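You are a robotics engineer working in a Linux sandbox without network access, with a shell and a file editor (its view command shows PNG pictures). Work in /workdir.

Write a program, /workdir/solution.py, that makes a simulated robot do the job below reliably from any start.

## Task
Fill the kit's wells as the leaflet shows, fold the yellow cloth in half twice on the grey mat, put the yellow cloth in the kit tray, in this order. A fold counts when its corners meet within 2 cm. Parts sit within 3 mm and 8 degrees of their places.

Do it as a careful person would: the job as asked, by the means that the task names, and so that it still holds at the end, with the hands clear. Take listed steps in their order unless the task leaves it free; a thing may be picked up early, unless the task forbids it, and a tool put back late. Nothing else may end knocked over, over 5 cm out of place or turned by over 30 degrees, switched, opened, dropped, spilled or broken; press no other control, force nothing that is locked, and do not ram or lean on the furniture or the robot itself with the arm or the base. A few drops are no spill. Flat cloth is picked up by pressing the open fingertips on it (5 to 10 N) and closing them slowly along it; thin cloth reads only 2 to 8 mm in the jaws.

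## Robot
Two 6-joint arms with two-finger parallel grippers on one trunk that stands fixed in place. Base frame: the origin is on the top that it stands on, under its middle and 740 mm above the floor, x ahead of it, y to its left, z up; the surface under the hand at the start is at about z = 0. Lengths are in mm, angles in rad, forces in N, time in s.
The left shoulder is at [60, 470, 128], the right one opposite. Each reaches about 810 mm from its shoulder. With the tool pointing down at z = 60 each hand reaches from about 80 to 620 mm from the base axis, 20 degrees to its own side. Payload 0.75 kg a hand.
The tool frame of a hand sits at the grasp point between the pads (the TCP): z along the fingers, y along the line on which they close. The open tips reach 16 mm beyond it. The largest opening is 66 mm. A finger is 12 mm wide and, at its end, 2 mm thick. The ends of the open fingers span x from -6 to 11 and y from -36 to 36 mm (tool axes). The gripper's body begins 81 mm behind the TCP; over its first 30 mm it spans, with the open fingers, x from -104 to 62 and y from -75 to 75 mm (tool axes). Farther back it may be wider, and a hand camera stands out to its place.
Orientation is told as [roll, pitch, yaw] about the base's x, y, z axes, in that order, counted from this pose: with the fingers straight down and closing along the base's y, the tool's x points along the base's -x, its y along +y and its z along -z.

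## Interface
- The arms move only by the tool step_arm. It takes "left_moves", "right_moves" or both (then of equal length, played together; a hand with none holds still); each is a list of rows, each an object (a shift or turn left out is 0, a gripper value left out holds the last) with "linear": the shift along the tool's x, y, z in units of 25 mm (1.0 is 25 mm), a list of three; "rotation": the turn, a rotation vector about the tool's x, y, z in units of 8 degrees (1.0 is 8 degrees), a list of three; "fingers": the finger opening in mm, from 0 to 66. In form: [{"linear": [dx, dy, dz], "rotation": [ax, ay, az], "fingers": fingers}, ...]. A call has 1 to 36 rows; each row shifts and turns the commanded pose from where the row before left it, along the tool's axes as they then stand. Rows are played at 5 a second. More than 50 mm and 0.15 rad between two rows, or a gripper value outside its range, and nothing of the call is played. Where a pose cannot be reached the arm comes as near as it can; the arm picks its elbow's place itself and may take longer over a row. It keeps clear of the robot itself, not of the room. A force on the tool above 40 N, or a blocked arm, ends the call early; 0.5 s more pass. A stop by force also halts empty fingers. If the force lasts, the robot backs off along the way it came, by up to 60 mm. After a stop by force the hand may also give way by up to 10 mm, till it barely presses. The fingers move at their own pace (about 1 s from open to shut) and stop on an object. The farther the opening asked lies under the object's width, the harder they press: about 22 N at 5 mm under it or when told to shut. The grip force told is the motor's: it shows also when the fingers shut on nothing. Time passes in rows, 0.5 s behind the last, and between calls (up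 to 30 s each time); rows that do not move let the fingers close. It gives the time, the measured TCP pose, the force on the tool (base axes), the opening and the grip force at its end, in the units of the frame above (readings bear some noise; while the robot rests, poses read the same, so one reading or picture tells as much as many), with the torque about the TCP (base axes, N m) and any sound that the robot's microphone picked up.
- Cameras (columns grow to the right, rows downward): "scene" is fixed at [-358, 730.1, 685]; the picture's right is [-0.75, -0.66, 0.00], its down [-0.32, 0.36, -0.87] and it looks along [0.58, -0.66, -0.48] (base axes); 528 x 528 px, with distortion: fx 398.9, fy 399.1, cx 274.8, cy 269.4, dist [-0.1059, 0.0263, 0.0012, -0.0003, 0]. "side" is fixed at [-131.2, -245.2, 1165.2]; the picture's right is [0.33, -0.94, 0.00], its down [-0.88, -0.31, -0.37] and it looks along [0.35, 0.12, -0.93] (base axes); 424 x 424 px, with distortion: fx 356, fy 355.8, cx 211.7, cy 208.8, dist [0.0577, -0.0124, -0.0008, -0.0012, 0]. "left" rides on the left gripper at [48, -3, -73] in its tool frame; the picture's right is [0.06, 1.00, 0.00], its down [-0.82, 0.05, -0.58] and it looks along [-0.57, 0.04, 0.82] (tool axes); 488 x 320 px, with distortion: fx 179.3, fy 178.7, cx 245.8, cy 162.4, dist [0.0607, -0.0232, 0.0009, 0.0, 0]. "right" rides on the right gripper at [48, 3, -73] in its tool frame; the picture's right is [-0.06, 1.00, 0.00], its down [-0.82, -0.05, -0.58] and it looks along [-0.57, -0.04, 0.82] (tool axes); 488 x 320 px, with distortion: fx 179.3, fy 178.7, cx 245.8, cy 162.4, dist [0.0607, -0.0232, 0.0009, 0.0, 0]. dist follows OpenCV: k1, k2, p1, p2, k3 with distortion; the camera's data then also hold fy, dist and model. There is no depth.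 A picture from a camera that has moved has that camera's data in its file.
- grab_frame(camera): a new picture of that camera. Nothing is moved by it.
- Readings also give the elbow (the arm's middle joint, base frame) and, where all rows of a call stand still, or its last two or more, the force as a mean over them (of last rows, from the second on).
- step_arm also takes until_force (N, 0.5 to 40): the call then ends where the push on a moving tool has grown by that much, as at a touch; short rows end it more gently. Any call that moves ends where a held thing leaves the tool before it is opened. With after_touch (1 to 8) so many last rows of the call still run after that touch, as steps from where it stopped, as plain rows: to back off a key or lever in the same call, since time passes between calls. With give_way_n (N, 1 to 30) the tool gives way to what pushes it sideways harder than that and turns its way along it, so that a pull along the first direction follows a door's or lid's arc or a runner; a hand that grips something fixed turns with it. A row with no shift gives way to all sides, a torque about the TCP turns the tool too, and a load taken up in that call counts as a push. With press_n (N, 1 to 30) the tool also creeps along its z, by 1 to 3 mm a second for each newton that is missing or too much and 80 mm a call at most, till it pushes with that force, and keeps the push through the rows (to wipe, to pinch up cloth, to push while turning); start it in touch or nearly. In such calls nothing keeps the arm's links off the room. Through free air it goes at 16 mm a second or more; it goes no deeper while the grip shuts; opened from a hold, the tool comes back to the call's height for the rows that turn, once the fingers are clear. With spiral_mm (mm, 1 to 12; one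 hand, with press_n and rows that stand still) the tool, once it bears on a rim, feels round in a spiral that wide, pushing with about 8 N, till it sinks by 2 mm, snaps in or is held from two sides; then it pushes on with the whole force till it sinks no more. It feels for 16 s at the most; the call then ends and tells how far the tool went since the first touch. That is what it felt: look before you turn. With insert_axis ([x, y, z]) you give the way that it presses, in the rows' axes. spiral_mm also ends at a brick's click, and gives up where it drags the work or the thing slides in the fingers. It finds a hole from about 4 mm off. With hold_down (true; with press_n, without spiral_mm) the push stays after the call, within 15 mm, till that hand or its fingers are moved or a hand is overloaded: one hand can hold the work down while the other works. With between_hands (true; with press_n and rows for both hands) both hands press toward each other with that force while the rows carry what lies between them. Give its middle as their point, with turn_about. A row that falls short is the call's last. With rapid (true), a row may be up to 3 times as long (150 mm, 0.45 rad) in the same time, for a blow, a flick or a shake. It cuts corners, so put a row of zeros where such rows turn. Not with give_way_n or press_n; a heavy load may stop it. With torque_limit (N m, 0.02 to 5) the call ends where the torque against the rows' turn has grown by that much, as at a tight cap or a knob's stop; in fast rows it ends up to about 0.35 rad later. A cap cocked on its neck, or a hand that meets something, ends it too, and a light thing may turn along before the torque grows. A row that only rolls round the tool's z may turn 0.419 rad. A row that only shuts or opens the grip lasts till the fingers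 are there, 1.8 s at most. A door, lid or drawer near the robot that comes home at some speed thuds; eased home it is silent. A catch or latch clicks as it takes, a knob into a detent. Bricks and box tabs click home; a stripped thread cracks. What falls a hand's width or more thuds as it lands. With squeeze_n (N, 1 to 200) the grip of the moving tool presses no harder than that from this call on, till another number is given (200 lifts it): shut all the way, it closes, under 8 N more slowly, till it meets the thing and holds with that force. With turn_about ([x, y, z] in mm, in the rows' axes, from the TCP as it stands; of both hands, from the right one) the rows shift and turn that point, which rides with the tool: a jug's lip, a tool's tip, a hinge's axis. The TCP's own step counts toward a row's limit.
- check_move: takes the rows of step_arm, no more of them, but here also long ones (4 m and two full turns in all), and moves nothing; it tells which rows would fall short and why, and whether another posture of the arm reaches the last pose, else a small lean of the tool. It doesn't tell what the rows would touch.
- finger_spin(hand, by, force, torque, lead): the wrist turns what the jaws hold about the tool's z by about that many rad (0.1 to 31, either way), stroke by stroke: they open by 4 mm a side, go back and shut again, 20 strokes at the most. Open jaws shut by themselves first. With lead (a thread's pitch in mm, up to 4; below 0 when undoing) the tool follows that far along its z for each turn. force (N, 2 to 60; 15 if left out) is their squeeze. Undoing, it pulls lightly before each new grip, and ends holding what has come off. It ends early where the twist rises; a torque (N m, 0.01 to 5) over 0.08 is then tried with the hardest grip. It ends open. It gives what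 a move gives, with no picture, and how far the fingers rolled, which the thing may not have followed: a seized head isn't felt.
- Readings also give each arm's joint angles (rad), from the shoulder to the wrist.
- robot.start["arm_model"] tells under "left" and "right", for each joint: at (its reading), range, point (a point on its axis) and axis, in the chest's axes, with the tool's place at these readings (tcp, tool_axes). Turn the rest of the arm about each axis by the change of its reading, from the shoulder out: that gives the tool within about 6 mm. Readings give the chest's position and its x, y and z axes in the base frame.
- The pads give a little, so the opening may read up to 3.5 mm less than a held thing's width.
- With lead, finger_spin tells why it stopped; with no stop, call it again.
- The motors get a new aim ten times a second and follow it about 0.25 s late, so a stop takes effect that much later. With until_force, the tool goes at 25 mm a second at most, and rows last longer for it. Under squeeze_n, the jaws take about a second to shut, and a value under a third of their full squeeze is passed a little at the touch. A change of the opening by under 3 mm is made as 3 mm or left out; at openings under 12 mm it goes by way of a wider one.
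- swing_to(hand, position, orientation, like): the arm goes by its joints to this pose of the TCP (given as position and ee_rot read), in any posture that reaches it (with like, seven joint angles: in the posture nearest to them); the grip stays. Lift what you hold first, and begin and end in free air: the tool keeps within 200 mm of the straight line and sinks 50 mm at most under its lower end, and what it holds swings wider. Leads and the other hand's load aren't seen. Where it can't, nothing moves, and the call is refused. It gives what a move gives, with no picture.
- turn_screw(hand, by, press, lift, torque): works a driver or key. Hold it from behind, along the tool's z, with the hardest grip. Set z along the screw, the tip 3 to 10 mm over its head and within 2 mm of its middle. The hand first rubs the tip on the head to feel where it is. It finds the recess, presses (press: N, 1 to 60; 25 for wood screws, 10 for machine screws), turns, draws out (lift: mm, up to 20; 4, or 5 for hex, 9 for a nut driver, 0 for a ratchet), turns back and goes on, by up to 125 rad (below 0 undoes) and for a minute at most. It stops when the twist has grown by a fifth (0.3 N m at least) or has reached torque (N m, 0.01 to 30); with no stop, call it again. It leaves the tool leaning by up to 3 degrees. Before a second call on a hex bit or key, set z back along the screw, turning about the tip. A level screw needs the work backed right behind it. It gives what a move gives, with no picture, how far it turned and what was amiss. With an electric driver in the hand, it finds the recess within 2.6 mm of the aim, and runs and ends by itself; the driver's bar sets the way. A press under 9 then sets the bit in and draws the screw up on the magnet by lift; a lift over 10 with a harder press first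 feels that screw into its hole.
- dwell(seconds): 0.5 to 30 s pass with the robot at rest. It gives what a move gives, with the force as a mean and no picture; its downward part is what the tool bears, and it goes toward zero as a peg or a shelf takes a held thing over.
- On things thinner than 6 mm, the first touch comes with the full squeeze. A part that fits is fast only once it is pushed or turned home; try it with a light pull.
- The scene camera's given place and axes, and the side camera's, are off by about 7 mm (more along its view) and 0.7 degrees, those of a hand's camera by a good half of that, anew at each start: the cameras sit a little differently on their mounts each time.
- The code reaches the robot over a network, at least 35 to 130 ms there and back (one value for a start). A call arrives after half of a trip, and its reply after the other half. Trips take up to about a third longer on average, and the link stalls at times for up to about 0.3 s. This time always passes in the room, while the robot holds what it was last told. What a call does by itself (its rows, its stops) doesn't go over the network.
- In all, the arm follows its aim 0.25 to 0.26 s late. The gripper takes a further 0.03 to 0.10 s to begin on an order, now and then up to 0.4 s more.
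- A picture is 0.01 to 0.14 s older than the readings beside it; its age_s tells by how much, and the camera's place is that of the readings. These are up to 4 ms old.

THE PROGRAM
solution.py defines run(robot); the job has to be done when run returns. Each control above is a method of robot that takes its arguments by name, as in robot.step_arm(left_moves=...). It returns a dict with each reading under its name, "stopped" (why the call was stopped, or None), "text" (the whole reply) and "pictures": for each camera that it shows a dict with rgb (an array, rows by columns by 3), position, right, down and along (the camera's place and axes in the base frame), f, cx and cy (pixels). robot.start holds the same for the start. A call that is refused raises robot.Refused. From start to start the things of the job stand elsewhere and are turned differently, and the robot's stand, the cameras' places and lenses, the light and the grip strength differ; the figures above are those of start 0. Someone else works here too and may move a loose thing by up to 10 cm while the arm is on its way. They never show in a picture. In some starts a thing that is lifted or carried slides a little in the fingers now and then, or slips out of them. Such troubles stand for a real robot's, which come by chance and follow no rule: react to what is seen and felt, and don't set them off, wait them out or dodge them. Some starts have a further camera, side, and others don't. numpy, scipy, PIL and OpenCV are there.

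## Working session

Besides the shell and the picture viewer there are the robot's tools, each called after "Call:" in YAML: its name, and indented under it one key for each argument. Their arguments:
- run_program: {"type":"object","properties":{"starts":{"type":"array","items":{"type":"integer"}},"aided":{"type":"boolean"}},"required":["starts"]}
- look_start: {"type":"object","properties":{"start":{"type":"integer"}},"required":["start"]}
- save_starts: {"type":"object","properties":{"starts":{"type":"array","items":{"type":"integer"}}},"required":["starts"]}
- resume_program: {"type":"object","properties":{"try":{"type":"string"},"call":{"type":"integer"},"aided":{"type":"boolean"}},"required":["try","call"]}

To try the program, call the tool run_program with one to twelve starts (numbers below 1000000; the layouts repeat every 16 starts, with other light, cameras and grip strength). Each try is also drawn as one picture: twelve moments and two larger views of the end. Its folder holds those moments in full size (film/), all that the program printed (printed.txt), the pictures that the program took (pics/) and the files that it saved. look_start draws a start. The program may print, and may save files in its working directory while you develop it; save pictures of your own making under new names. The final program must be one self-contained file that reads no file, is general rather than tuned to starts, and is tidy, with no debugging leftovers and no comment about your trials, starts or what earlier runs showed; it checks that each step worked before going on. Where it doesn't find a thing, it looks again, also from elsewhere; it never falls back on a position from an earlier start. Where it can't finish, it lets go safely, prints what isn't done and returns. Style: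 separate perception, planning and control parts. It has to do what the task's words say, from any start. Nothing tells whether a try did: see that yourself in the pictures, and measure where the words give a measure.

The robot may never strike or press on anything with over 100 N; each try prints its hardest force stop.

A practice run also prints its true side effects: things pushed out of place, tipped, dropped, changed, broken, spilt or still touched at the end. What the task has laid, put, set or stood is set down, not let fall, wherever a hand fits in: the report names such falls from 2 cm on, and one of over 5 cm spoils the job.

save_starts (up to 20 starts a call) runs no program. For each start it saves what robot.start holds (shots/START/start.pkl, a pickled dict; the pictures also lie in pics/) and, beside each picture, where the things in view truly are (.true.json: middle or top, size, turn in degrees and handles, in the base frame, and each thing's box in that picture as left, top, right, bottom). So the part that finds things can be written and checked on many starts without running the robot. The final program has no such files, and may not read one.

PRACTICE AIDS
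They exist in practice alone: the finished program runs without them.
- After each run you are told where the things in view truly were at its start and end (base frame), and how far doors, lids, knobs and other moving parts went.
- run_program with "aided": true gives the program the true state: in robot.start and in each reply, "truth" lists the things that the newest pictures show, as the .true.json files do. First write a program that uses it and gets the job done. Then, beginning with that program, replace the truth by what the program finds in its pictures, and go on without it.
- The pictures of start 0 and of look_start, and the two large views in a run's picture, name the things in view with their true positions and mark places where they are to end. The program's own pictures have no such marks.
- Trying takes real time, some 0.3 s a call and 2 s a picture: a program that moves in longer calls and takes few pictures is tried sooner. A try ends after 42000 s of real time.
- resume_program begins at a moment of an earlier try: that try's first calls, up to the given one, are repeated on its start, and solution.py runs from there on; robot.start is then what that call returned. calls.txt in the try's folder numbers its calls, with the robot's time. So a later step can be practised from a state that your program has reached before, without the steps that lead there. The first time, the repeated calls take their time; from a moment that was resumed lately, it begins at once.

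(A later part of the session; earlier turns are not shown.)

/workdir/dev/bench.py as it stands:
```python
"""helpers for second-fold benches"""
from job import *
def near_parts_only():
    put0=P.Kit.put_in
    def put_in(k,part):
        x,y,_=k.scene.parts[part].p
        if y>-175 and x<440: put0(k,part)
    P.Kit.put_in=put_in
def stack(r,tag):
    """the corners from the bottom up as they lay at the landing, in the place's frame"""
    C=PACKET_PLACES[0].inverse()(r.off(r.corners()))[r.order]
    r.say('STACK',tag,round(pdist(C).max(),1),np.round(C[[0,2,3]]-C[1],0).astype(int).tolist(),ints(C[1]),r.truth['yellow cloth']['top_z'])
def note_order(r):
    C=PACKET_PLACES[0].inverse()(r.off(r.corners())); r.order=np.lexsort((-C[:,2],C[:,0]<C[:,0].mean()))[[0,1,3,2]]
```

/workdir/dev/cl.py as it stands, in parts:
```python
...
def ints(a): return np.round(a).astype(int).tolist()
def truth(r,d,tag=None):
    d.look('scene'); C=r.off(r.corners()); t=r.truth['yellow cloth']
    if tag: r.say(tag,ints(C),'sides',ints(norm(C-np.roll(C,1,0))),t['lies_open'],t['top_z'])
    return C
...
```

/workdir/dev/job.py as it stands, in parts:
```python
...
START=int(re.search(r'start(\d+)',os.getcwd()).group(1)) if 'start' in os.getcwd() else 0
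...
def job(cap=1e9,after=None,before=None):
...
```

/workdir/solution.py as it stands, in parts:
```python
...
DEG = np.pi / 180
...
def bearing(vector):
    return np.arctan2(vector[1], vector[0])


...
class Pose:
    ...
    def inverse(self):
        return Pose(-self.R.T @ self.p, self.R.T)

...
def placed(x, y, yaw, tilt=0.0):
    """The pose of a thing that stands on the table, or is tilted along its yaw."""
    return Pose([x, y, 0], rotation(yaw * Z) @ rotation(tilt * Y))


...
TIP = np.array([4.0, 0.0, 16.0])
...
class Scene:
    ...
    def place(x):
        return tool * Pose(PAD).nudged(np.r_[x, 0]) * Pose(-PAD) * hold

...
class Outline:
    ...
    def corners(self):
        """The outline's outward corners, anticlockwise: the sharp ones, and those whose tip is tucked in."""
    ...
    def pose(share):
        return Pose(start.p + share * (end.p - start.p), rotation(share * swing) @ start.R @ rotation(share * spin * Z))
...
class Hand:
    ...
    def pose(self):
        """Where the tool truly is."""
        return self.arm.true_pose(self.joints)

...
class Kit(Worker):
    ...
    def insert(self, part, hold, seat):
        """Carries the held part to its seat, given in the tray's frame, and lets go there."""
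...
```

```bash
cd /workdir; cat > exps/062.py <<'EOF'
import sys; sys.path.insert(0,'/workdir/dev')
from bench import *
FORCED={253,255,259,254,256}
def before(r):
    near_parts_only()
    snap0,middle0=P.SNAP,P.strip_middle; count=[0]
    def middle(view,place):
        m=middle0(view,place); count[0]+=1; h=r.d.hands['left']
        c=place.inverse()(r.off(r.corners())); A,B=c[c[:,0]<0].mean(0),c[c[:,0]>0].mean(0)
        s=placed(*(A+B)[:2]/2,bearing(B-A)).inverse()(np.zeros(3))
        r.keep.setdefault('middles',[]).append((len(r.calls)-1,place,m,-s[0]))
        r.say('MIDDLE seen',m,'true',round(-s[0],1),'ang',round(bearing(B-A)/DEG,1),'gap',h.gap,'tip',ints(place.inverse()(h.pose(TIP))),'C',ints(c),r.truth['yellow cloth']['top_z'])
        if START in FORCED and count[0]==1: return (2.0 if m is None else m)-7
        return m
    P.strip_middle=middle
    P.SNAP=lambda tag,*a: None if tag in ('middle','clasp down') else snap0(tag)
def after(r,c,kind):
    if kind=='stow' or (kind=='second fold' and not c.is_neat): raise TimeUp
run=job(430,after,before)
EOF
cp exps/062.py solution.py; timeout 500 python3 dev/dryjob.py 253 2>&1 | tail -30
```

```text
[9 8s] LOOK none 4 [[143, 136, 5], [208, 82, 1], [188, 31, 9], [273, 187, 1]] [56, 85, 115, 123, 140, 178] 0.26 63.0 | seen 22 [140, 140, 140, 140] 0.0 0.3 not
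[9 8s] MOVE pull -4 {'left': (array([231.2, 151.2,   0.1]), array([   0.,    0., -100.]), array([   0.,    0., -100.]))}
[25 28s] LOOK pull 4 [[143, 136, 5], [208, 82, 1], [188, 31, 9], [273, 187, 1]] [56, 85, 115, 123, 140, 178] 0.26 63.0 | seen 97 [296, 296, 296, 296] 0.0 0.4 ok
[25 28s] MOVE first fold -55 {'right': (array([262.6,  22.6,   0.1]), array([   0.,    0., -100.]), array([   0.,    0., -100.])), 'left': (array([187.4, 267.4,   0.1]),
[55 75s] RESULT first fold pairs [56, 85, 115, 123, 140, 178] C [[-118, -21, 5], [-34, -25, 1], [-19, -78, 9], [-44, 98, 1]] 63.0 | seen 49 [148, 148, 296, 296] 0.2 0.5 o
[55 75s] MOVE second fold -86 {'left': (array([162.2, 148.1,   0.7]), array([ 10.,  -7., -99.]), array([   0.,    0., -100.])), 'right': (array([254.6,  78.3,   1.3]), ar
[68 96s] MIDDLE seen None true -29.5 ang -5.2 gap 62.0 tip [0, 6, 61] C [[21, -53, 5], [25, 31, 1], [78, 46, 9], [-98, 21, 1]] 63.0
[74 103s] MIDDLE seen None true -28.4 ang -5.2 gap 5.0 tip [0, 0, 23] C [[22, -53, 5], [26, 32, 1], [79, 46, 9], [-97, 21, 1]] 63.0
[76 103s] second fold pinch [[21, -111, 5], [25, -27, 1], [78, -12, 9], [-98, -37, 1]] [[-1, -58, 23], [-3, 63, 31]] [5.0, 5.0] 63.0
[92 127s] RESULT second fold pairs [56, 85, 115, 123, 140, 178] C [[-38, -81, 5], [-35, 4, 1], [18, 19, 9], [-158, -9, 1]] 63.0 | seen 24 [144, 144, 148, 148] 0.3 0.5 ok
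[92 127s] MOVE stow -17 {'right': (array([171.3,  44.7,   4.2]), array([ 11.,  14., -98.]), array([   0.,    0., -100.]))}
[98 137s] stands r [0. 0. 0.]
[102 140s] stow pinch [[-31, -82, 5], [-30, 2, 1], [24, 18, 9], [-152, -11, 1]] [[0, 0, 9]] [5.0] 63.0
[117 156s] RESULT stow pairs [56, 85, 115, 123, 140, 178] C [[-412, 89, 5], [-353, 150, 1], [-303, 125, 9], [-451, 224, 1]] 63.0 | seen 24 [148, 148, 148, 148] 0.1 0.7 ok
[117 156s] time up
[117 156s] real 3
```

Call:
run_program:
  starts: [251,260,171,203,194,196,180,253,255,259,254,256]
  aided: true

```text
start 251: the program ran to its end; ended at 400 s after 275 calls; force stops 0; side effects: none; picture: runs/063_start251/film.png
truly, at the start (base frame, mm): swab tube middle [303.0, -67.0, 42.0], turned -129.0 degrees; air blower middle [231.0, -413.0, 49.0], turned 85.0 degrees; dust brush middle [389.0, -97.0, 35.0], turned -158.0 degrees; spray bottle middle [405.0, -331.0, 51.0], turned 56.0 degrees; putty jar middle [335.0, -170.0, 23.0], turned 34.0 degrees; yellow cloth middle [151.0, 38.0, 21.0], its own corners [[81.0, 98.0, 5.0], [137.0, 35.0, 1.0], [122.0, 3.0, 45.0], [184.0, 134.0, 1.0]], 23% lying open; grey mat top [272.0, -70.0, 0.0], turned -90.0 degrees; kit tray top [93.0, -220.0, 4.0], turned -90.0 degrees; leaflet middle [526.0, -70.0, 133.0], turned -90.0 degrees; kit tray middle [125.0, -220.0, 15.0], turned -90.0 degrees
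truly, at the end (base frame, mm): swab tube middle [196.0, -275.0, 46.0], turned -138.0 degrees; air blower middle [231.0, -413.0, 49.0], turned 85.0 degrees; dust brush middle [201.0, -316.0, 39.0], turned 148.0 degrees; spray bottle middle [405.0, -331.0, 51.0], turned 56.0 degrees; putty jar middle [186.0, -173.0, 27.0], turned 56.0 degrees; yellow cloth middle [171.0, 90.0, 5.0], its own corners [[131.0, 150.0, 1.0], [143.0, 180.0, 4.0], [158.0, 191.0, 5.0], [156.0, 189.0, 8.0]], 27% lying open; grey mat top [272.0, -70.0, 0.0], turned -90.0 degrees; kit tray top [59.0, -230.0, 4.0], turned -84.0 degrees; kit tray middle [91.0, -227.0, 15.0], turned -84.0 degrees; leaflet middle [526.0, -70.0, 133.0], turned -90.0 degrees

start 260: the program ran to its end; ended at 350 s after 231 calls; force stops 0; side effects: none; picture: runs/063_start260/film.png
truly, at the start (base frame, mm): swab tube middle [264.0, -8.0, 42.0], turned 162.0 degrees; air blower middle [323.0, -110.0, 49.0], turned -92.0 degrees; dust brush middle [325.0, -4.0, 35.0], turned -9.0 degrees; spray bottle middle [334.0, -186.0, 51.0], turned 121.0 degrees; putty jar middle [325.0, -302.0, 23.0], turned 23.0 degrees; yellow cloth middle [151.0, 102.0, 20.0], its own corners [[68.0, 150.0, 6.0], [132.0, 86.0, 1.0], [170.0, -30.0, 27.0], [228.0, 200.0, 1.0]], 31% lying open; grey mat top [272.0, -70.0, 0.0], turned -90.0 degrees; kit tray top [93.0, -220.0, 4.0], turned -90.0 degrees; leaflet middle [500.0, -136.0, 133.0], turned -92.0 degrees; kit tray middle [125.0, -220.0, 15.0], turned -90.0 degrees
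truly, at the end (base frame, mm): swab tube middle [225.0, -277.0, 46.0], turned 148.0 degrees; air blower middle [226.0, -229.0, 53.0], turned -92.0 degrees; dust brush middle [225.0, -320.0, 39.0], turned -39.0 degrees; spray bottle middle [334.0, -186.0, 51.0], turned 121.0 degrees; putty jar middle [325.0, -302.0, 23.0], turned 23.0 degrees; yellow cloth middle [197.0, 100.0, 4.0], its own corners [[167.0, 197.0, 10.0], [183.0, 190.0, 1.0], [187.0, 195.0, 2.0], [181.0, 200.0, 8.0]], 28% lying open; grey mat top [272.0, -70.0, 0.0], turned -90.0 degrees; kit tray top [93.0, -220.0, 4.0], turned -90.0 degrees; kit tray middle [125.0, -220.0, 15.0], turned -90.0 degrees; leaflet middle [500.0, -136.0, 133.0], turned -92.0 degrees

start 171: the program ran to its end; ended at 348 s after 235 calls; force stops 0; side effects: none; picture: runs/063_start171/film.png
truly, at the start (base frame, mm): swab tube middle [303.0, -67.0, 42.0], turned -129.0 degrees; air blower middle [231.0, -413.0, 49.0], turned 85.0 degrees; dust brush middle [389.0, -97.0, 35.0], turned -158.0 degrees; spray bottle middle [405.0, -331.0, 51.0], turned 56.0 degrees; putty jar middle [335.0, -170.0, 23.0], turned 34.0 degrees; yellow cloth middle [151.0, 38.0, 21.0], its own corners [[81.0, 98.0, 5.0], [137.0, 35.0, 1.0], [122.0, 3.0, 45.0], [184.0, 134.0, 1.0]], 23% lying open; grey mat top [272.0, -70.0, 0.0], turned -90.0 degrees; kit tray top [93.0, -220.0, 4.0], turned -90.0 degrees; leaflet middle [526.0, -70.0, 133.0], turned -90.0 degrees; kit tray middle [125.0, -220.0, 15.0], turned -90.0 degrees
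truly, at the end (base frame, mm): swab tube middle [225.0, -278.0, 46.0], turned -144.0 degrees; air blower middle [231.0, -413.0, 49.0], turned 85.0 degrees; dust brush middle [225.0, -319.0, 39.0], turned 142.0 degrees; spray bottle middle [405.0, -331.0, 51.0], turned 56.0 degrees; putty jar middle [225.0, -175.0, 27.0], turned 49.0 degrees; yellow cloth middle [200.0, 105.0, 4.0], its own corners [[177.0, 198.0, 1.0], [187.0, 201.0, 4.0], [185.0, 205.0, 6.0], [174.0, 201.0, 8.0]], 28% lying open; grey mat top [272.0, -70.0, 0.0], turned -90.0 degrees; kit tray top [93.0, -220.0, 4.0], turned -90.0 degrees; kit tray middle [125.0, -220.0, 15.0], turned -90.0 degrees; leaflet middle [526.0, -70.0, 133.0], turned -90.0 degrees

start 203: the program ran to its end; ended at 438 s after 296 calls; force stops 0; side effects: none; picture: runs/063_start203/film.png
truly, at the start (base frame, mm): swab tube middle [303.0, -67.0, 42.0], turned -129.0 degrees; air blower middle [231.0, -413.0, 49.0], turned 85.0 degrees; dust brush middle [389.0, -97.0, 35.0], turned -158.0 degrees; spray bottle middle [405.0, -331.0, 51.0], turned 56.0 degrees; putty jar middle [335.0, -170.0, 23.0], turned 34.0 degrees; yellow cloth middle [151.0, 38.0, 21.0], its own corners [[81.0, 98.0, 5.0], [137.0, 35.0, 1.0], [122.0, 3.0, 45.0], [184.0, 134.0, 1.0]], 23% lying open; grey mat top [272.0, -70.0, 0.0], turned -90.0 degrees; kit tray top [93.0, -220.0, 4.0], turned -90.0 degrees; kit tray middle [125.0, -220.0, 15.0], turned -90.0 degrees; scrap tray middle [237.0, 685.0, 12.0], turned -90.0 degrees; leaflet middle [436.0, 860.0, 133.0], turned -90.0 degrees; leaflet middle [526.0, -70.0, 133.0], turned -90.0 degrees; parts board middle [107.0, 700.0, 7.0], turned -90.0 degrees
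truly, at the end (base frame, mm): swab tube middle [225.0, -278.0, 46.0], turned -144.0 degrees; air blower middle [231.0, -413.0, 49.0], turned 85.0 degrees; dust brush middle [225.0, -320.0, 39.0], turned 141.0 degrees; spray bottle middle [405.0, -331.0, 51.0], turned 56.0 degrees; putty jar middle [225.0, -175.0, 27.0], turned 49.0 degrees; yellow cloth middle [94.0, -222.0, 8.0], its own corners [[21.0, -153.0, 14.0], [28.0, -151.0, 5.0], [29.0, -150.0, 6.0], [23.0, -149.0, 11.0]], 27% lying open; grey mat top [272.0, -70.0, 0.0], turned -90.0 degrees; kit tray top [93.0, -220.0, 4.0], turned -90.0 degrees; kit tray middle [125.0, -220.0, 15.0], turned -90.0 degrees; scrap tray middle [237.0, 685.0, 12.0], turned -90.0 degrees; parts board middle [107.0, 700.0, 7.0], turned -90.0 degrees; leaflet middle [526.0, -70.0, 133.0], turned -90.0 degrees

start 194: the program ran to its end; ended at 433 s after 279 calls; force stops 0; side effects: none; picture: runs/063_start194/film.png
truly, at the start (base frame, mm): swab tube middle [318.0, -190.0, 42.0], turned 9.0 degrees; air blower middle [322.0, -406.0, 49.0], turned 173.0 degrees; dust brush middle [314.0, -60.0, 35.0], turned -148.0 degrees; spray bottle middle [508.0, -360.0, 51.0], turned 13.0 degrees; putty jar middle [343.0, -321.0, 23.0], turned -48.0 degrees; yellow cloth middle [225.0, 87.0, 22.0], its own corners [[141.0, 137.0, 5.0], [207.0, 84.0, 1.0], [187.0, 32.0, 9.0], [271.0, 189.0, 1.0]], 26% lying open; grey mat top [272.0, -70.0, 0.0], turned -90.0 degrees; kit tray top [93.0, -220.0, 4.0], turned -90.0 degrees; scrap tray middle [237.0, 685.0, 12.0], turned -90.0 degrees; kit tray middle [125.0, -220.0, 15.0], turned -90.0 degrees; leaflet middle [436.0, 860.0, 133.0], turned -90.0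 degrees; new charging board middle [107.0, 700.0, 15.0], turned -90.0 degrees; parts board middle [107.0, 700.0, 7.0], turned -90.0 degrees
truly, at the end (base frame, mm): swab tube middle [318.0, -190.0, 42.0], turned 9.0 degrees; air blower middle [322.0, -406.0, 49.0], turned 173.0 degrees; dust brush middle [226.0, -319.0, 39.0], turned -163.0 degrees; spray bottle middle [508.0, -360.0, 51.0], turned 13.0 degrees; putty jar middle [343.0, -321.0, 23.0], turned -48.0 degrees; yellow cloth middle [92.0, -220.0, 8.0], its own corners [[20.0, -153.0, 5.0], [28.0, -146.0, 9.0], [24.0, -145.0, 12.0], [22.0, -150.0, 13.0]], 27% lying open; grey mat top [272.0, -70.0, 0.0], turned -90.0 degrees; kit tray top [93.0, -220.0, 4.0], turned -90.0 degrees; kit tray middle [125.0, -220.0, 15.0], turned -90.0 degrees; scrap tray middle [237.0, 685.0, 12.0], turned -90.0 degrees; new charging board middle [107.0, 700.0, 15.0], turned -90.0 degrees; parts board middle [107.0, 700.0, 7.0], turned -90.0 degrees; leaflet middle [494.0, 34.0, 133.0], turned -93.0 degrees

start 196: the program ran to its end; ended at 313 s after 205 calls; force stops 0; side effects: none; picture: runs/063_start196/film.png
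truly, at the start (base frame, mm): swab tube middle [264.0, -8.0, 42.0], turned 162.0 degrees; air blower middle [323.0, -110.0, 49.0], turned -92.0 degrees; dust brush middle [325.0, -4.0, 35.0], turned -9.0 degrees; spray bottle middle [334.0, -185.0, 51.0], turned 121.0 degrees; putty jar middle [325.0, -302.0, 23.0], turned 23.0 degrees; yellow cloth middle [151.0, 102.0, 20.0], its own corners [[68.0, 150.0, 6.0], [132.0, 86.0, 1.0], [170.0, -30.0, 27.0], [228.0, 200.0, 1.0]], 31% lying open; grey mat top [272.0, -70.0, 0.0], turned -90.0 degrees; kit tray top [93.0, -220.0, 4.0], turned -90.0 degrees; leaflet middle [500.0, -136.0, 133.0], turned -92.0 degrees; kit tray middle [125.0, -220.0, 15.0], turned -90.0 degrees
truly, at the end (base frame, mm): swab tube middle [226.0, -278.0, 46.0], turned 148.0 degrees; air blower middle [225.0, -230.0, 53.0], turned -92.0 degrees; dust brush middle [225.0, -319.0, 39.0], turned -40.0 degrees; spray bottle middle [334.0, -185.0, 51.0], turned 121.0 degrees; putty jar middle [325.0, -302.0, 23.0], turned 23.0 degrees; yellow cloth middle [210.0, 105.0, 4.0], its own corners [[188.0, 204.0, 7.0], [196.0, 198.0, 1.0], [206.0, 206.0, 1.0], [206.0, 208.0, 5.0]], 28% lying open; grey mat top [272.0, -70.0, 0.0], turned -90.0 degrees; kit tray top [93.0, -220.0, 4.0], turned -90.0 degrees; kit tray middle [125.0, -220.0, 15.0], turned -90.0 degrees; leaflet middle [500.0, -136.0, 133.0], turned -92.0 degrees

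start 180: the program ran to its end; ended at 347 s after 228 calls; force stops 0; side effects: none; picture: runs/063_start180/film.png
truly, at the start (base frame, mm): swab tube middle [264.0, -8.0, 42.0], turned 162.0 degrees; air blower middle [323.0, -110.0, 49.0], turned -92.0 degrees; dust brush middle [325.0, -4.0, 35.0], turned -9.0 degrees; spray bottle middle [334.0, -185.0, 51.0], turned 121.0 degrees; putty jar middle [325.0, -302.0, 23.0], turned 23.0 degrees; yellow cloth middle [151.0, 102.0, 20.0], its own corners [[68.0, 150.0, 6.0], [132.0, 86.0, 1.0], [170.0, -30.0, 27.0], [228.0, 200.0, 1.0]], 31% lying open; grey mat top [272.0, -70.0, 0.0], turned -90.0 degrees; kit tray top [93.0, -220.0, 4.0], turned -90.0 degrees; leaflet middle [500.0, -136.0, 133.0], turned -92.0 degrees; kit tray middle [125.0, -220.0, 15.0], turned -90.0 degrees
truly, at the end (base frame, mm): swab tube middle [225.0, -278.0, 46.0], turned 148.0 degrees; air blower middle [225.0, -230.0, 53.0], turned -92.0 degrees; dust brush middle [225.0, -319.0, 39.0], turned -39.0 degrees; spray bottle middle [334.0, -185.0, 51.0], turned 121.0 degrees; putty jar middle [325.0, -302.0, 23.0], turned 23.0 degrees; yellow cloth middle [201.0, 106.0, 4.0], its own corners [[168.0, 202.0, 6.0], [184.0, 197.0, 1.0], [190.0, 205.0, 1.0], [190.0, 206.0, 6.0]], 28% lying open; grey mat top [272.0, -70.0, 0.0], turned -90.0 degrees; kit tray top [93.0, -220.0, 4.0], turned -90.0 degrees; kit tray middle [125.0, -220.0, 15.0], turned -90.0 degrees; leaflet middle [500.0, -136.0, 133.0], turned -92.0 degrees

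start 253: the program ran to its end; ended at 467 s after 320 calls; force stops 0; side effects: none; picture: runs/063_start253/film.png
truly, at the start (base frame, mm): swab tube middle [338.0, 3.0, 42.0], turned 64.0 degrees; air blower middle [361.0, -377.0, 49.0], turned -96.0 degrees; dust brush middle [259.0, -16.0, 35.0], turned 178.0 degrees; spray bottle middle [315.0, -234.0, 51.0], turned -35.0 degrees; putty jar middle [324.0, -312.0, 23.0], turned 71.0 degrees; yellow cloth middle [169.0, 60.0, 20.0], its own corners [[102.0, 128.0, 1.0], [162.0, 65.0, 1.0], [119.0, 29.0, 29.0], [228.0, 160.0, 1.0]], 26% lying open; grey mat top [272.0, -70.0, 0.0], turned -90.0 degrees; kit tray top [93.0, -220.0, 4.0], turned -90.0 degrees; scrap tray middle [237.0, 685.0, 12.0], turned -90.0 degrees; kit tray middle [125.0, -220.0, 15.0], turned -90.0 degrees; leaflet middle [436.0, 860.0, 133.0], turned -90.0 degrees; leaflet middle [507.0, -87.0, 133.0], turned -94.0 degrees
truly, at the end (base frame, mm): swab tube middle [225.0, -277.0, 46.0], turned 52.0 degrees; air blower middle [361.0, -377.0, 49.0], turned -96.0 degrees; dust brush middle [225.0, -320.0, 39.0], turned 148.0 degrees; spray bottle middle [315.0, -234.0, 51.0], turned -35.0 degrees; putty jar middle [324.0, -312.0, 23.0], turned 71.0 degrees; yellow cloth middle [94.0, -222.0, 7.0], its own corners [[26.0, -150.0, 12.0], [28.0, -152.0, 5.0], [28.0, -149.0, 6.0], [26.0, -149.0, 9.0]], 27% lying open; grey mat top [272.0, -70.0, 0.0], turned -90.0 degrees; kit tray top [93.0, -220.0, 4.0], turned -90.0 degrees; kit tray middle [125.0, -220.0, 15.0], turned -90.0 degrees; scrap tray middle [237.0, 685.0, 12.0], turned -90.0 degrees; leaflet middle [507.0, -87.0, 133.0], turned -94.0 degrees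; parts board middle [107.0, 700.0, 7.0], turned -90.0 degrees

start 255: the program ran to its end; ended at 447 s after 274 calls; force stops 0; side effects: none; picture: runs/063_start255/film.png
truly, at the start (base frame, mm): swab tube middle [346.0, -3.0, 42.0], turned 165.0 degrees; air blower middle [340.0, -234.0, 49.0], turned 127.0 degrees; dust brush middle [308.0, -105.0, 35.0], turned -108.0 degrees; spray bottle middle [312.0, -342.0, 51.0], turned -37.0 degrees; putty jar middle [285.0, -454.0, 23.0], turned 85.0 degrees; yellow cloth middle [165.0, 88.0, 22.0], its own corners [[72.0, 122.0, 11.0], [151.0, 91.0, 1.0], [164.0, 44.0, 38.0], [205.0, 194.0, 1.0]], 26% lying open; grey mat top [272.0, -70.0, 0.0], turned -90.0 degrees; kit tray top [93.0, -220.0, 4.0], turned -90.0 degrees; scrap tray middle [237.0, 685.0, 12.0], turned -90.0 degrees; leaflet middle [436.0, 860.0, 133.0], turned -90.0 degrees; new charging board middle [107.0, 700.0, 15.0], turned -90.0 degrees; parts board middle [107.0, 700.0, 7.0], turned -90.0 degrees; kit tray middle [125.0, -220.0, 15.0], turned -90.0 degrees; leaflet middle [532.0, -119.0, 133.0], turned -90.0 degrees
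truly, at the end (base frame, mm): swab tube middle [225.0, -278.0, 46.0], turned 150.0 degrees; air blower middle [340.0, -234.0, 49.0], turned 127.0 degrees; dust brush middle [226.0, -318.0, 39.0], turned -123.0 degrees; spray bottle middle [312.0, -342.0, 51.0], turned -37.0 degrees; putty jar middle [285.0, -454.0, 23.0], turned 85.0 degrees; yellow cloth middle [198.0, 111.0, 2.0], its own corners [[240.0, 262.0, 7.0], [72.0, 48.0, 24.0], [55.0, 40.0, 5.0], [237.0, 267.0, 3.0]], 51% lying open; grey mat top [272.0, -70.0, 0.0], turned -90.0 degrees; kit tray top [93.0, -220.0, 4.0], turned -90.0 degrees; kit tray middle [125.0, -220.0, 15.0], turned -90.0 degrees; leaflet middle [532.0, -119.0, 133.0], turned -90.0 degrees

start 259: the program ran to its end; ended at 303 s after 195 calls; force stops 0; side effects: none; picture: runs/063_start259/film.png
truly, at the start (base frame, mm): swab tube middle [306.0, 11.0, 42.0], turned -102.0 degrees; air blower middle [336.0, -263.0, 49.0], turned 91.0 degrees; dust brush middle [398.0, -360.0, 35.0], turned -177.0 degrees; spray bottle middle [311.0, -344.0, 51.0], turned -143.0 degrees; putty jar middle [416.0, -433.0, 23.0], turned -75.0 degrees; yellow cloth middle [233.0, 100.0, 22.0], its own corners [[152.0, 150.0, 5.0], [220.0, 94.0, 1.0], [197.0, 60.0, 22.0], [280.0, 206.0, 1.0]], 24% lying open; grey mat top [272.0, -70.0, 0.0], turned -90.0 degrees; kit tray top [93.0, -220.0, 4.0], turned -90.0 degrees; scrap tray middle [237.0, 685.0, 12.0], turned -90.0 degrees; kit tray middle [125.0, -220.0, 15.0], turned -90.0 degrees; leaflet middle [527.0, -95.0, 133.0], turned -91.0 degrees; leaflet middle [436.0, 860.0, 133.0], turned -90.0 degrees; new charging board middle [107.0, 700.0, 15.0], turned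 -90.0 degrees; parts board middle [107.0, 700.0, 7.0], turned -90.0 degrees
truly, at the end (base frame, mm): swab tube middle [225.0, -278.0, 46.0], turned -117.0 degrees; air blower middle [336.0, -263.0, 49.0], turned 91.0 degrees; dust brush middle [398.0, -360.0, 35.0], turned -177.0 degrees; spray bottle middle [311.0, -344.0, 51.0], turned -143.0 degrees; putty jar middle [416.0, -433.0, 23.0], turned -75.0 degrees; yellow cloth middle [208.0, 107.0, 4.0], its own corners [[177.0, 205.0, 6.0], [199.0, 198.0, 1.0], [208.0, 204.0, 2.0], [203.0, 209.0, 8.0]], 29% lying open; grey mat top [272.0, -70.0, 0.0], turned -90.0 degrees; kit tray top [93.0, -220.0, 4.0], turned -90.0 degrees; kit tray middle [125.0, -220.0, 15.0], turned -90.0 degrees; leaflet middle [527.0, -95.0, 133.0], turned -91.0 degrees

start 254: the program ran to its end; ended at 268 s after 185 calls; force stops 0; side effects: none; picture: runs/063_start254/film.png
truly, at the start (base frame, mm): swab tube middle [343.0, -132.0, 42.0], turned 14.0 degrees; air blower middle [367.0, -382.0, 49.0], turned 29.0 degrees; dust brush middle [375.0, -299.0, 35.0], turned 90.0 degrees; spray bottle middle [348.0, -453.0, 51.0], turned 174.0 degrees; putty jar middle [326.0, -239.0, 23.0], turned -9.0 degrees; yellow cloth middle [129.0, 65.0, 21.0], its own corners [[45.0, 128.0, 8.0], [110.0, 61.0, 1.0], [87.0, 5.0, 12.0], [231.0, 154.0, 1.0]], 30% lying open; grey mat top [272.0, -70.0, 0.0], turned -90.0 degrees; kit tray top [93.0, -220.0, 4.0], turned -90.0 degrees; scrap tray middle [237.0, 685.0, 12.0], turned -90.0 degrees; kit tray middle [125.0, -220.0, 15.0], turned -90.0 degrees; leaflet middle [436.0, 860.0, 133.0], turned -90.0 degrees; new charging board middle [107.0, 700.0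, 15.0], turned -90.0 degrees; parts board middle [107.0, 700.0, 7.0], turned -90.0 degrees
truly, at the end (base frame, mm): swab tube middle [226.0, -278.0, 46.0], turned 14.0 degrees; air blower middle [367.0, -382.0, 49.0], turned 29.0 degrees; dust brush middle [375.0, -299.0, 35.0], turned 90.0 degrees; spray bottle middle [348.0, -453.0, 51.0], turned 174.0 degrees; putty jar middle [326.0, -239.0, 23.0], turned -9.0 degrees; yellow cloth middle [200.0, 105.0, 4.0], its own corners [[179.0, 206.0, 7.0], [186.0, 198.0, 1.0], [191.0, 202.0, 1.0], [186.0, 205.0, 6.0]], 27% lying open; grey mat top [272.0, -70.0, 0.0], turned -90.0 degrees; kit tray top [93.0, -220.0, 4.0], turned -90.0 degrees; kit tray middle [125.0, -220.0, 15.0], turned -90.0 degrees; leaflet middle [519.0, -31.0, 133.0], turned -90.0 degrees

start 256: the program ran to its end; ended at 407 s after 271 calls; force stops 0; side effects: none; picture: runs/063_start256/film.png
truly, at the start (base frame, mm): swab tube middle [387.0, -113.0, 42.0], turned -172.0 degrees; air blower middle [360.0, -43.0, 49.0], turned 151.0 degrees; dust brush middle [282.0, -16.0, 35.0], turned 162.0 degrees; spray bottle middle [383.0, -176.0, 51.0], turned 110.0 degrees; putty jar middle [234.0, -447.0, 23.0], turned 171.0 degrees; yellow cloth middle [123.0, 81.0, 19.0], its own corners [[64.0, 159.0, 2.0], [108.0, 85.0, 1.0], [104.0, -70.0, 18.0], [218.0, 158.0, 1.0]], 34% lying open; grey mat top [272.0, -70.0, 0.0], turned -90.0 degrees; kit tray top [93.0, -220.0, 4.0], turned -90.0 degrees; leaflet middle [526.0, -70.0, 133.0], turned -90.0 degrees; kit tray middle [125.0, -220.0, 15.0], turned -90.0 degrees
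truly, at the end (base frame, mm): swab tube middle [225.0, -276.0, 46.0], turned -171.0 degrees; air blower middle [226.0, -231.0, 53.0], turned 152.0 degrees; dust brush middle [227.0, -319.0, 39.0], turned 133.0 degrees; spray bottle middle [226.0, -122.0, 55.0], turned 125.0 degrees; putty jar middle [234.0, -447.0, 23.0], turned 171.0 degrees; yellow cloth middle [90.0, -218.0, 7.0], its own corners [[21.0, -150.0, 5.0], [24.0, -146.0, 8.0], [22.0, -146.0, 11.0], [21.0, -148.0, 12.0]], 27% lying open; grey mat top [272.0, -70.0, 0.0], turned -90.0 degrees; kit tray top [93.0, -220.0, 4.0], turned -90.0 degrees; kit tray middle [125.0, -220.0, 15.0], turned -90.0 degrees; scrap tray middle [237.0, 685.0, 12.0], turned -90.0 degrees; parts board middle [107.0, 700.0, 7.0], turned -90.0 degrees; leaflet middle [526.0, -70.0, 133.0], turned -90.0 degrees
```

```bash
cd /workdir; cp old/final_061.py solution.py; for d in runs/063_*; do echo "== $d"; grep -aE "RESULT first fold|MIDDLE|RESULT second fold|RESULT stow|second fold pinch|HINDERED|STOP|real" $d/log.txt | cut -c1-230; done
```

```text
== runs/063_start171
[197 281s] RESULT first fold pairs [8, 10, 291, 294, 297, 301] C [[-128, -152, 9], [-128, -146, 1], [-127, 149, 1], [-134, 145, 2]] 15.0 | seen 48 [145, 149, 289, 303] 3.3 5.2 ok
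[211 310s] MIDDLE seen 1.5 true -1.0 ang 0.4 gap 61.5 tip [-2, -1, 57] C [[118, -27, 9], [113, -30, 1], [-120, -28, 1], [-115, -33, 3]] 40.0
[217 322s] MIDDLE seen 2.0 true -1.5 ang 1.2 gap 4.8 tip [0, 0, 19] C [[116, -27, 9], [110, -29, 1], [-117, -30, 1], [-112, -34, 3]] 42.0
[219 322s] second fold pinch [[118, -84, 9], [112, -86, 1], [-114, -87, 1], [-110, -92, 3]] [[2, -57, 19], [1, 58, 18]] [4.8, 3.0] 42.0
[235 348s] RESULT second fold pairs [5, 8, 11, 12, 12, 14] C [[-109, -89, 1], [-118, -83, 4], [-119, -87, 6], [-110, -94, 8]] 23.0 | seen 26 [148, 150, 152, 160] 2.7 6.4 not
[235 348s] real 1242
== runs/063_start180
[168 232s] STOP stopped in row 5 (left hand): the held thing left the tool; the commanded pose is now the measured one
[184 263s] RESULT first fold pairs [4, 7, 295, 297, 297, 300] C [[-136, 145, 3], [-125, -152, 8], [-127, -149, 5], [-129, 148, 2]] 12.0 | seen 49 [148, 149, 294, 301] 1.5 3.6 ok
[197 294s] MIDDLE seen 2.25 true 0.6 ang 0.9 gap 61.7 tip [-2, 1, 56] C [[-120, -33, 3], [124, -25, 8], [123, -29, 6], [-124, -29, 2]] 33.0
[203 302s] MIDDLE seen -0.625 true -2.0 ang 1.3 gap 8.5 tip [0, 0, 18] C [[-119, -36, 3], [120, -27, 8], [119, -30, 6], [-125, -31, 2]] 34.0
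[206 305s] MIDDLE seen 2.5 true 1.8 ang 1.2 gap 61.6 tip [0, 1, 57] C [[-116, -33, 3], [124, -25, 8], [123, -28, 6], [-121, -29, 2]] 34.0
[210 320s] MIDDLE seen -1.625 true -3.2 ang 1.4 gap 6.1 tip [0, 0, 17] C [[-116, -37, 3], [114, -29, 8], [113, -30, 6], [-120, -34, 2]] 37.0
[212 320s] second fold pinch [[-112, -93, 3], [118, -85, 8], [118, -86, 6], [-116, -89, 2]] [[4, -56, 17], [0, 60, 18]] [6.1, 5.4] 37.0
[228 346s] RESULT second fold pairs [5, 10, 12, 17, 22, 23] C [[-106, -100, 6], [-112, -84, 1], [-122, -84, 1], [-123, -85, 6]] 25.0 | seen 26 [145, 150, 161, 162] 5.6 14.5 not
[228 346s] real 1134
== runs/063_start194
[212 331s] RESULT first fold pairs [7, 9, 293, 295, 296, 297] C [[-112, -158, 8], [-107, -159, 1], [-128, 138, 2], [-134, 134, 2]] 17.0 | seen 48 [144, 148, 294, 299] 1.7 4.1 ok
[226 362s] MIDDLE seen 2.75 true -0.5 ang 1.1 gap 61.9 tip [-2, 0, 56] C [[115, -30, 8], [118, -26, 1], [-119, -31, 3], [-113, -34, 3]] 38.0
[230 368s] MIDDLE seen 2.25 true -1.6 ang 1.1 gap 4.5 tip [0, 0, 17] C [[111, -29, 8], [114, -26, 1], [-117, -31, 2], [-112, -33, 3]] 38.0
[232 368s] second fold pinch [[114, -86, 8], [118, -83, 1], [-114, -88, 2], [-108, -89, 3]] [[3, -57, 17], [1, 56, 23]] [4.5, 5.0] 38.0
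[248 395s] RESULT second fold pairs [7, 8, 10, 10, 16, 16] C [[-98, -100, 1], [-113, -93, 4], [-113, -100, 7], [-106, -99, 8]] 19.0 | seen 25 [150, 150, 152, 153] 0.5 2.8 ok
[279 433s] RESULT stow pairs [5, 5, 8, 9, 11, 11] C [[-136, -59, 5], [-143, -51, 9], [-144, -55, 12], [-139, -57, 13]] 20.0 | seen 25 [148, 148, 150, 152] 1.7 1.9 ok
[279 433s] real 1459
== runs/063_start196
[151 217s] RESULT first fold pairs [4, 12, 295, 296, 296, 297] C [[-135, 144, 4], [-122, -150, 16], [-125, -152, 4], [-132, 145, 2]] 16.0 | seen 49 [147, 148, 293, 299] 1.7 4.0 ok
[165 248s] MIDDLE seen 3.25 true 0.7 ang 0.3 gap 62.0 tip [0, 0, 55] C [[-121, -28, 4], [123, -23, 15], [125, -28, 5], [-123, -26, 2]] 33.0
[171 255s] MIDDLE seen 2.0 true -1.2 ang 0.4 gap 8.8 tip [0, 0, 18] C [[-121, -26, 4], [120, -21, 15], [122, -26, 5], [-125, -24, 2]] 33.0
[174 259s] MIDDLE seen 3.25 true 1.1 ang 0.4 gap 61.5 tip [0, 1, 57] C [[-118, -27, 4], [122, -22, 15], [124, -27, 5], [-122, -25, 2]] 33.0
[179 267s] MIDDLE seen 2.25 true -1.5 ang 0.5 gap 8.0 tip [0, 0, 17] C [[-120, -27, 4], [118, -21, 15], [121, -26, 5], [-124, -25, 2]] 33.0
[182 271s] MIDDLE seen 3.75 true 1.3 ang 0.5 gap 61.8 tip [-1, 1, 55] C [[-117, -27, 4], [121, -22, 15], [124, -26, 5], [-121, -25, 2]] 34.0
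[188 288s] MIDDLE seen 1.5 true -1.2 ang 1.6 gap 6.2 tip [0, 0, 21] C [[-113, -36, 3], [114, -27, 15], [117, -31, 5], [-118, -34, 2]] 42.0
[190 288s] second fold pinch [[-108, -90, 3], [119, -80, 15], [122, -84, 5], [-112, -87, 2]] [[6, -53, 21], [3, 60, 20]] [6.2, 3.0] 42.0
[205 313s] RESULT second fold pairs [4, 12, 13, 15, 19, 19] C [[-120, -86, 7], [-120, -76, 1], [-132, -73, 1], [-134, -74, 5]] 26.0 | seen 26 [146, 150, 155, 165] 4.7 11.2 not
[205 313s] real 1133
== runs/063_start203
[141 190s] HINDERED a hand has missed the cloth
[224 334s] RESULT first fold pairs [5, 11, 292, 294, 295, 297] C [[-137, 136, 3], [-115, -155, 6], [-104, -157, 3], [-132, 139, 1]] 15.0 | seen 49 [147, 147, 295, 298] 0.9 3.9 ok
[240 362s] MIDDLE seen 2.75 true 2.0 ang 0.8 gap 62.4 tip [0, 1, 59] C [[-118, -29, 3], [123, -28, 7], [126, -22, 4], [-121, -28, 2]] 35.0
[244 373s] MIDDLE seen -2.5 true -3.4 ang 0.7 gap 5.5 tip [0, 0, 16] C [[-117, -33, 3], [111, -31, 6], [113, -27, 3], [-120, -32, 1]] 34.0
[246 373s] second fold pinch [[-112, -89, 3], [116, -87, 6], [118, -84, 3], [-115, -88, 1]] [[5, -56, 16], [3, 58, 14]] [5.5, 3.1] 34.0
[262 398s] RESULT second fold pairs [8, 8, 11, 13, 19, 22] C [[-114, -87, 8], [-115, -66, 1], [-120, -76, 3], [-121, -83, 6]] 19.0 | seen 25 [147, 151, 152, 152] 3.4 4.4 ok
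[296 437s] RESULT stow pairs [2, 5, 8, 8, 12, 12] C [[-137, -59, 14], [-138, -52, 5], [-139, -51, 6], [-140, -56, 11]] 18.0 | seen 25 [145, 149, 150, 152] 3.3 3.7 ok
[296 437s] real 1527
== runs/063_start251
[69 94s] HINDERED putty jar the tray isn't where it was 41.4
[204 287s] STOP stopped in row 3 (left hand): the held thing left the tool; the commanded pose is now the measured one
[221 319s] RESULT first fold pairs [6, 11, 294, 296, 297, 299] C [[-132, -149, 12], [-131, -147, 1], [-129, 150, 1], [-135, 147, 2]] 16.0 | seen 48 [145, 148, 292, 298] 2.0 5.7 ok
[236 346s] MIDDLE seen 3.25 true 0.4 ang 2.0 gap 61.8 tip [-2, 2, 57] C [[121, -19, 11], [120, -20, 1], [-120, -26, 1], [-116, -29, 2]] 36.0
[242 354s] MIDDLE seen -3.75 true -8.5 ang -0.4 gap 10.4 tip [0, 0, 16] C [[103, -28, 10], [102, -29, 1], [-122, -25, 1], [-118, -29, 2]] 36.0
[245 358s] MIDDLE seen -0.5 true -3.7 ang -0.4 gap 62.2 tip [1, -1, 55] C [[109, -28, 11], [107, -29, 1], [-117, -26, 1], [-114, -29, 2]] 37.0
[251 365s] MIDDLE seen -0.875 true -5.0 ang -1.0 gap 10.0 tip [0, 0, 18] C [[105, -31, 10], [104, -32, 1], [-117, -26, 1], [-114, -29, 2]] 37.0
[254 368s] MIDDLE seen -2.0 true -4.8 ang -0.9 gap 61.4 tip [1, 0, 57] C [[105, -31, 11], [105, -31, 1], [-117, -26, 1], [-114, -29, 2]] 38.0
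[257 373s] MIDDLE seen 1.25 true -3.4 ang -1.5 gap 8.5 tip [0, 0, 17] C [[105, -32, 11], [103, -33, 1], [-114, -26, 1], [-111, -28, 2]] 38.0
[259 373s] second fold pinch [[102, -90, 11], [100, -91, 1], [-117, -83, 1], [-114, -86, 2]] [[-3, -58, 17], [3, 58, 21]] [8.5, 3.0] 38.0
[275 400s] RESULT second fold pairs [4, 16, 19, 32, 47, 49] C [[-43, -96, 1], [-74, -105, 4], [-92, -100, 5], [-89, -100, 8]] 17.0 | seen 25 [149, 150, 153, 154] 1.8 6.0 not
[275 400s] real 1345
== runs/063_start253
[254 364s] RESULT first fold pairs [3, 15, 288, 289, 298, 299] C [[-132, 147, 2], [-119, -141, 14], [-127, -150, 5], [-129, 148, 1]] 14.0 | seen 49 [147, 149, 296, 301] 1.4 3.2 ok
[268 397s] MIDDLE seen 3.75 true -1.8 ang 1.3 gap 62.0 tip [0, 0, 56] C [[-122, -29, 3], [116, -19, 15], [125, -27, 6], [-124, -29, 1]] 34.0
[274 409s] MIDDLE seen 6.0 true 0.1 ang 1.6 gap 6.2 tip [0, 0, 20] C [[-117, -33, 3], [115, -22, 15], [124, -30, 6], [-119, -32, 1]] 36.0
[276 409s] second fold pinch [[-117, -88, 3], [115, -77, 15], [123, -85, 6], [-119, -87, 1]] [[-1, -55, 20], [0, 58, 16]] [6.2, 4.9] 36.0
[292 434s] RESULT second fold pairs [3, 4, 5, 6, 7, 9] C [[-107, -99, 8], [-103, -96, 1], [-108, -99, 2], [-108, -101, 5]] 14.0 | seen 25 [146, 149, 151, 152] 2.1 2.5 ok
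[320 467s] RESULT stow pairs [3, 3, 4, 5, 6, 8] C [[-139, -54, 12], [-137, -52, 5], [-140, -52, 6], [-140, -54, 9]] 18.0 | seen 24 [146, 146, 149, 151] 2.7 2.3 ok
[320 467s] real 1643
== runs/063_start254
[148 206s] RESULT first fold pairs [7, 9, 294, 295, 297, 298] C [[-133, 148, 3], [-131, -146, 14], [-129, -147, 5], [-126, 151, 2]] 14.0 | seen 49 [148, 149, 294, 300] 1.3 4.4 ok
[161 231s] MIDDLE seen 2.5 true -0.1 ang -0.9 gap 61.6 tip [-3, -2, 56] C [[-118, -30, 3], [118, -31, 14], [120, -32, 6], [-122, -26, 2]] 38.0
[167 242s] MIDDLE seen 0.25 true -2.3 ang -2.0 gap 4.6 tip [0, 0, 21] C [[-115, -33, 3], [108, -39, 13], [111, -39, 7], [-119, -29, 2]] 40.0
[169 242s] second fold pinch [[-117, -87, 3], [106, -94, 13], [108, -94, 7], [-121, -84, 2]] [[-2, -55, 21], [2, 57, 17]] [4.6, 2.9] 40.0
[185 268s] RESULT second fold pairs [6, 7, 8, 9, 12, 14] C [[-114, -95, 7], [-112, -84, 1], [-118, -83, 1], [-117, -88, 6]] 20.0 | seen 26 [148, 151, 154, 159] 5.7 8.7 not
[185 268s] real 945
== runs/063_start255
[190 290s] RESULT first fold pairs [2, 25, 283, 283, 295, 296] C [[-135, 144, 4], [-117, -138, 24], [-127, -151, 6], [-134, 144, 2]] 24.0 | seen 48 [147, 147, 295, 297] 1.8 5.7 ok
[210 326s] MIDDLE seen 2.75 true -4.1 ang -0.7 gap 61.4 tip [-2, 1, 58] C [[-147, -39, 4], [131, -37, 24], [146, -47, 5], [-148, -39, 3]] 24.0
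[215 333s] MIDDLE seen -10.5 true 1.8 ang -0.6 gap 0.0 tip [0, 0, 16] C [[-140, -38, 4], [136, -35, 24], [152, -46, 5], [-142, -38, 3]] 24.0
[218 337s] MIDDLE seen 2.75 true -4.3 ang -0.6 gap 62.1 tip [-2, 0, 56] C [[-147, -39, 4], [130, -36, 24], [146, -47, 5], [-148, -39, 3]] 24.0
[222 343s] MIDDLE seen None true -6.6 ang -0.6 gap 0.0 tip [0, 0, 15] C [[-149, -39, 4], [128, -36, 24], [143, -47, 5], [-150, -38, 3]] 24.0
[225 346s] MIDDLE seen 2.75 true -4.3 ang -0.6 gap 62.6 tip [0, 0, 55] C [[-147, -39, 4], [130, -36, 24], [146, -47, 5], [-148, -39, 3]] 24.0
[228 351s] MIDDLE seen None true -7.1 ang -0.6 gap 0.0 tip [0, 0, 16] C [[-149, -38, 4], [127, -36, 24], [143, -47, 5], [-151, -38, 3]] 24.0
[229 353s] HINDERED a hand has missed the cloth
[265 434s] HINDERED a hand has caught more than the top layer
[274 447s] real 1505
== runs/063_start256
[206 313s] RESULT first fold pairs [2, 12, 294, 295, 296, 297] C [[-118, -155, 13], [-117, -153, 1], [-134, 142, 1], [-135, 141, 2]] 13.0 | seen 48 [147, 147, 292, 298] 1.5 4.5 ok
[222 342s] MIDDLE seen 2.75 true 0.3 ang 0.2 gap 62.1 tip [1, 0, 57] C [[119, -30, 13], [116, -30, 1], [-117, -30, 1], [-116, -32, 2]] 37.0
[228 350s] MIDDLE seen 4.75 true 0.9 ang -0.6 gap 4.6 tip [0, 0, 18] C [[116, -31, 13], [113, -32, 1], [-114, -28, 1], [-113, -30, 2]] 38.0
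[230 350s] second fold pinch [[112, -89, 13], [110, -89, 1], [-118, -86, 1], [-116, -87, 2]] [[-4, -57, 18], [1, 56, 23]] [4.6, 3.2] 38.0
[246 376s] RESULT second fold pairs [3, 4, 7, 7, 8, 8] C [[-101, -88, 1], [-106, -86, 5], [-106, -89, 7], [-103, -91, 8]] 15.0 | seen 25 [147, 150, 152, 152] 1.3 3.0 ok
[271 407s] RESULT stow pairs [2, 4, 5, 6, 7, 7] C [[-138, -59, 5], [-142, -56, 8], [-142, -58, 11], [-140, -59, 12]] 17.0 | seen 24 [146, 148, 148, 149] 1.2 1.9 ok
[271 407s] real 1412
== runs/063_start259
[155 236s] RESULT first fold pairs [6, 9, 294, 296, 296, 297] C [[-135, 147, 3], [-126, -147, 12], [-127, -148, 3], [-129, 149, 2]] 13.0 | seen 49 [148, 149, 294, 297] 0.9 5.6 ok
[171 268s] MIDDLE seen 2.25 true -0.9 ang 0.7 gap 61.8 tip [-1, -1, 58] C [[-120, -29, 4], [120, -24, 13], [122, -27, 3], [-124, -27, 3]] 33.0
[177 277s] MIDDLE seen 2.5 true -0.4 ang 0.7 gap 4.5 tip [0, 0, 20] C [[-117, -33, 4], [117, -28, 13], [120, -31, 3], [-119, -32, 3]] 36.0
[179 277s] second fold pinch [[-118, -87, 4], [116, -83, 13], [119, -85, 3], [-120, -86, 3]] [[-1, -54, 20], [0, 60, 18]] [4.5, 4.8] 36.0
[195 303s] RESULT second fold pairs [9, 11, 14, 24, 26, 31] C [[-110, -93, 6], [-118, -72, 1], [-128, -68, 2], [-129, -75, 8]] 21.0 | seen 27 [143, 153, 161, 171] 7.7 16.0 not
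[195 303s] real 1094
== runs/063_start260
[190 282s] RESULT first fold pairs [7, 16, 291, 293, 295, 297] C [[-136, 146, 5], [-127, -146, 19], [-124, -151, 4], [-131, 144, 2]] 19.0 | seen 49 [147, 148, 295, 297] 1.0 5.1 ok
[207 311s] MIDDLE seen 1.5 true -2.5 ang 1.4 gap 61.9 tip [0, -1, 57] C [[-121, -29, 4], [114, -22, 20], [119, -24, 3], [-119, -28, 2]] 39.0
[213 323s] MIDDLE seen 1.25 true -3.8 ang 2.7 gap 5.1 tip [0, 0, 18] C [[-115, -36, 4], [108, -22, 20], [113, -24, 3], [-115, -32, 2]] 40.0
[215 323s] second fold pinch [[-110, -93, 4], [113, -79, 20], [118, -81, 3], [-110, -89, 2]] [[6, -57, 18], [-1, 60, 20]] [5.1, 3.4] 40.0
[231 350s] RESULT second fold pairs [6, 10, 12, 14, 20, 22] C [[-101, -98, 10], [-105, -81, 1], [-112, -81, 2], [-112, -89, 8]] 24.0 | seen 26 [146, 155, 156, 162] 4.9 13.9 not
[231 350s] real 1217
```

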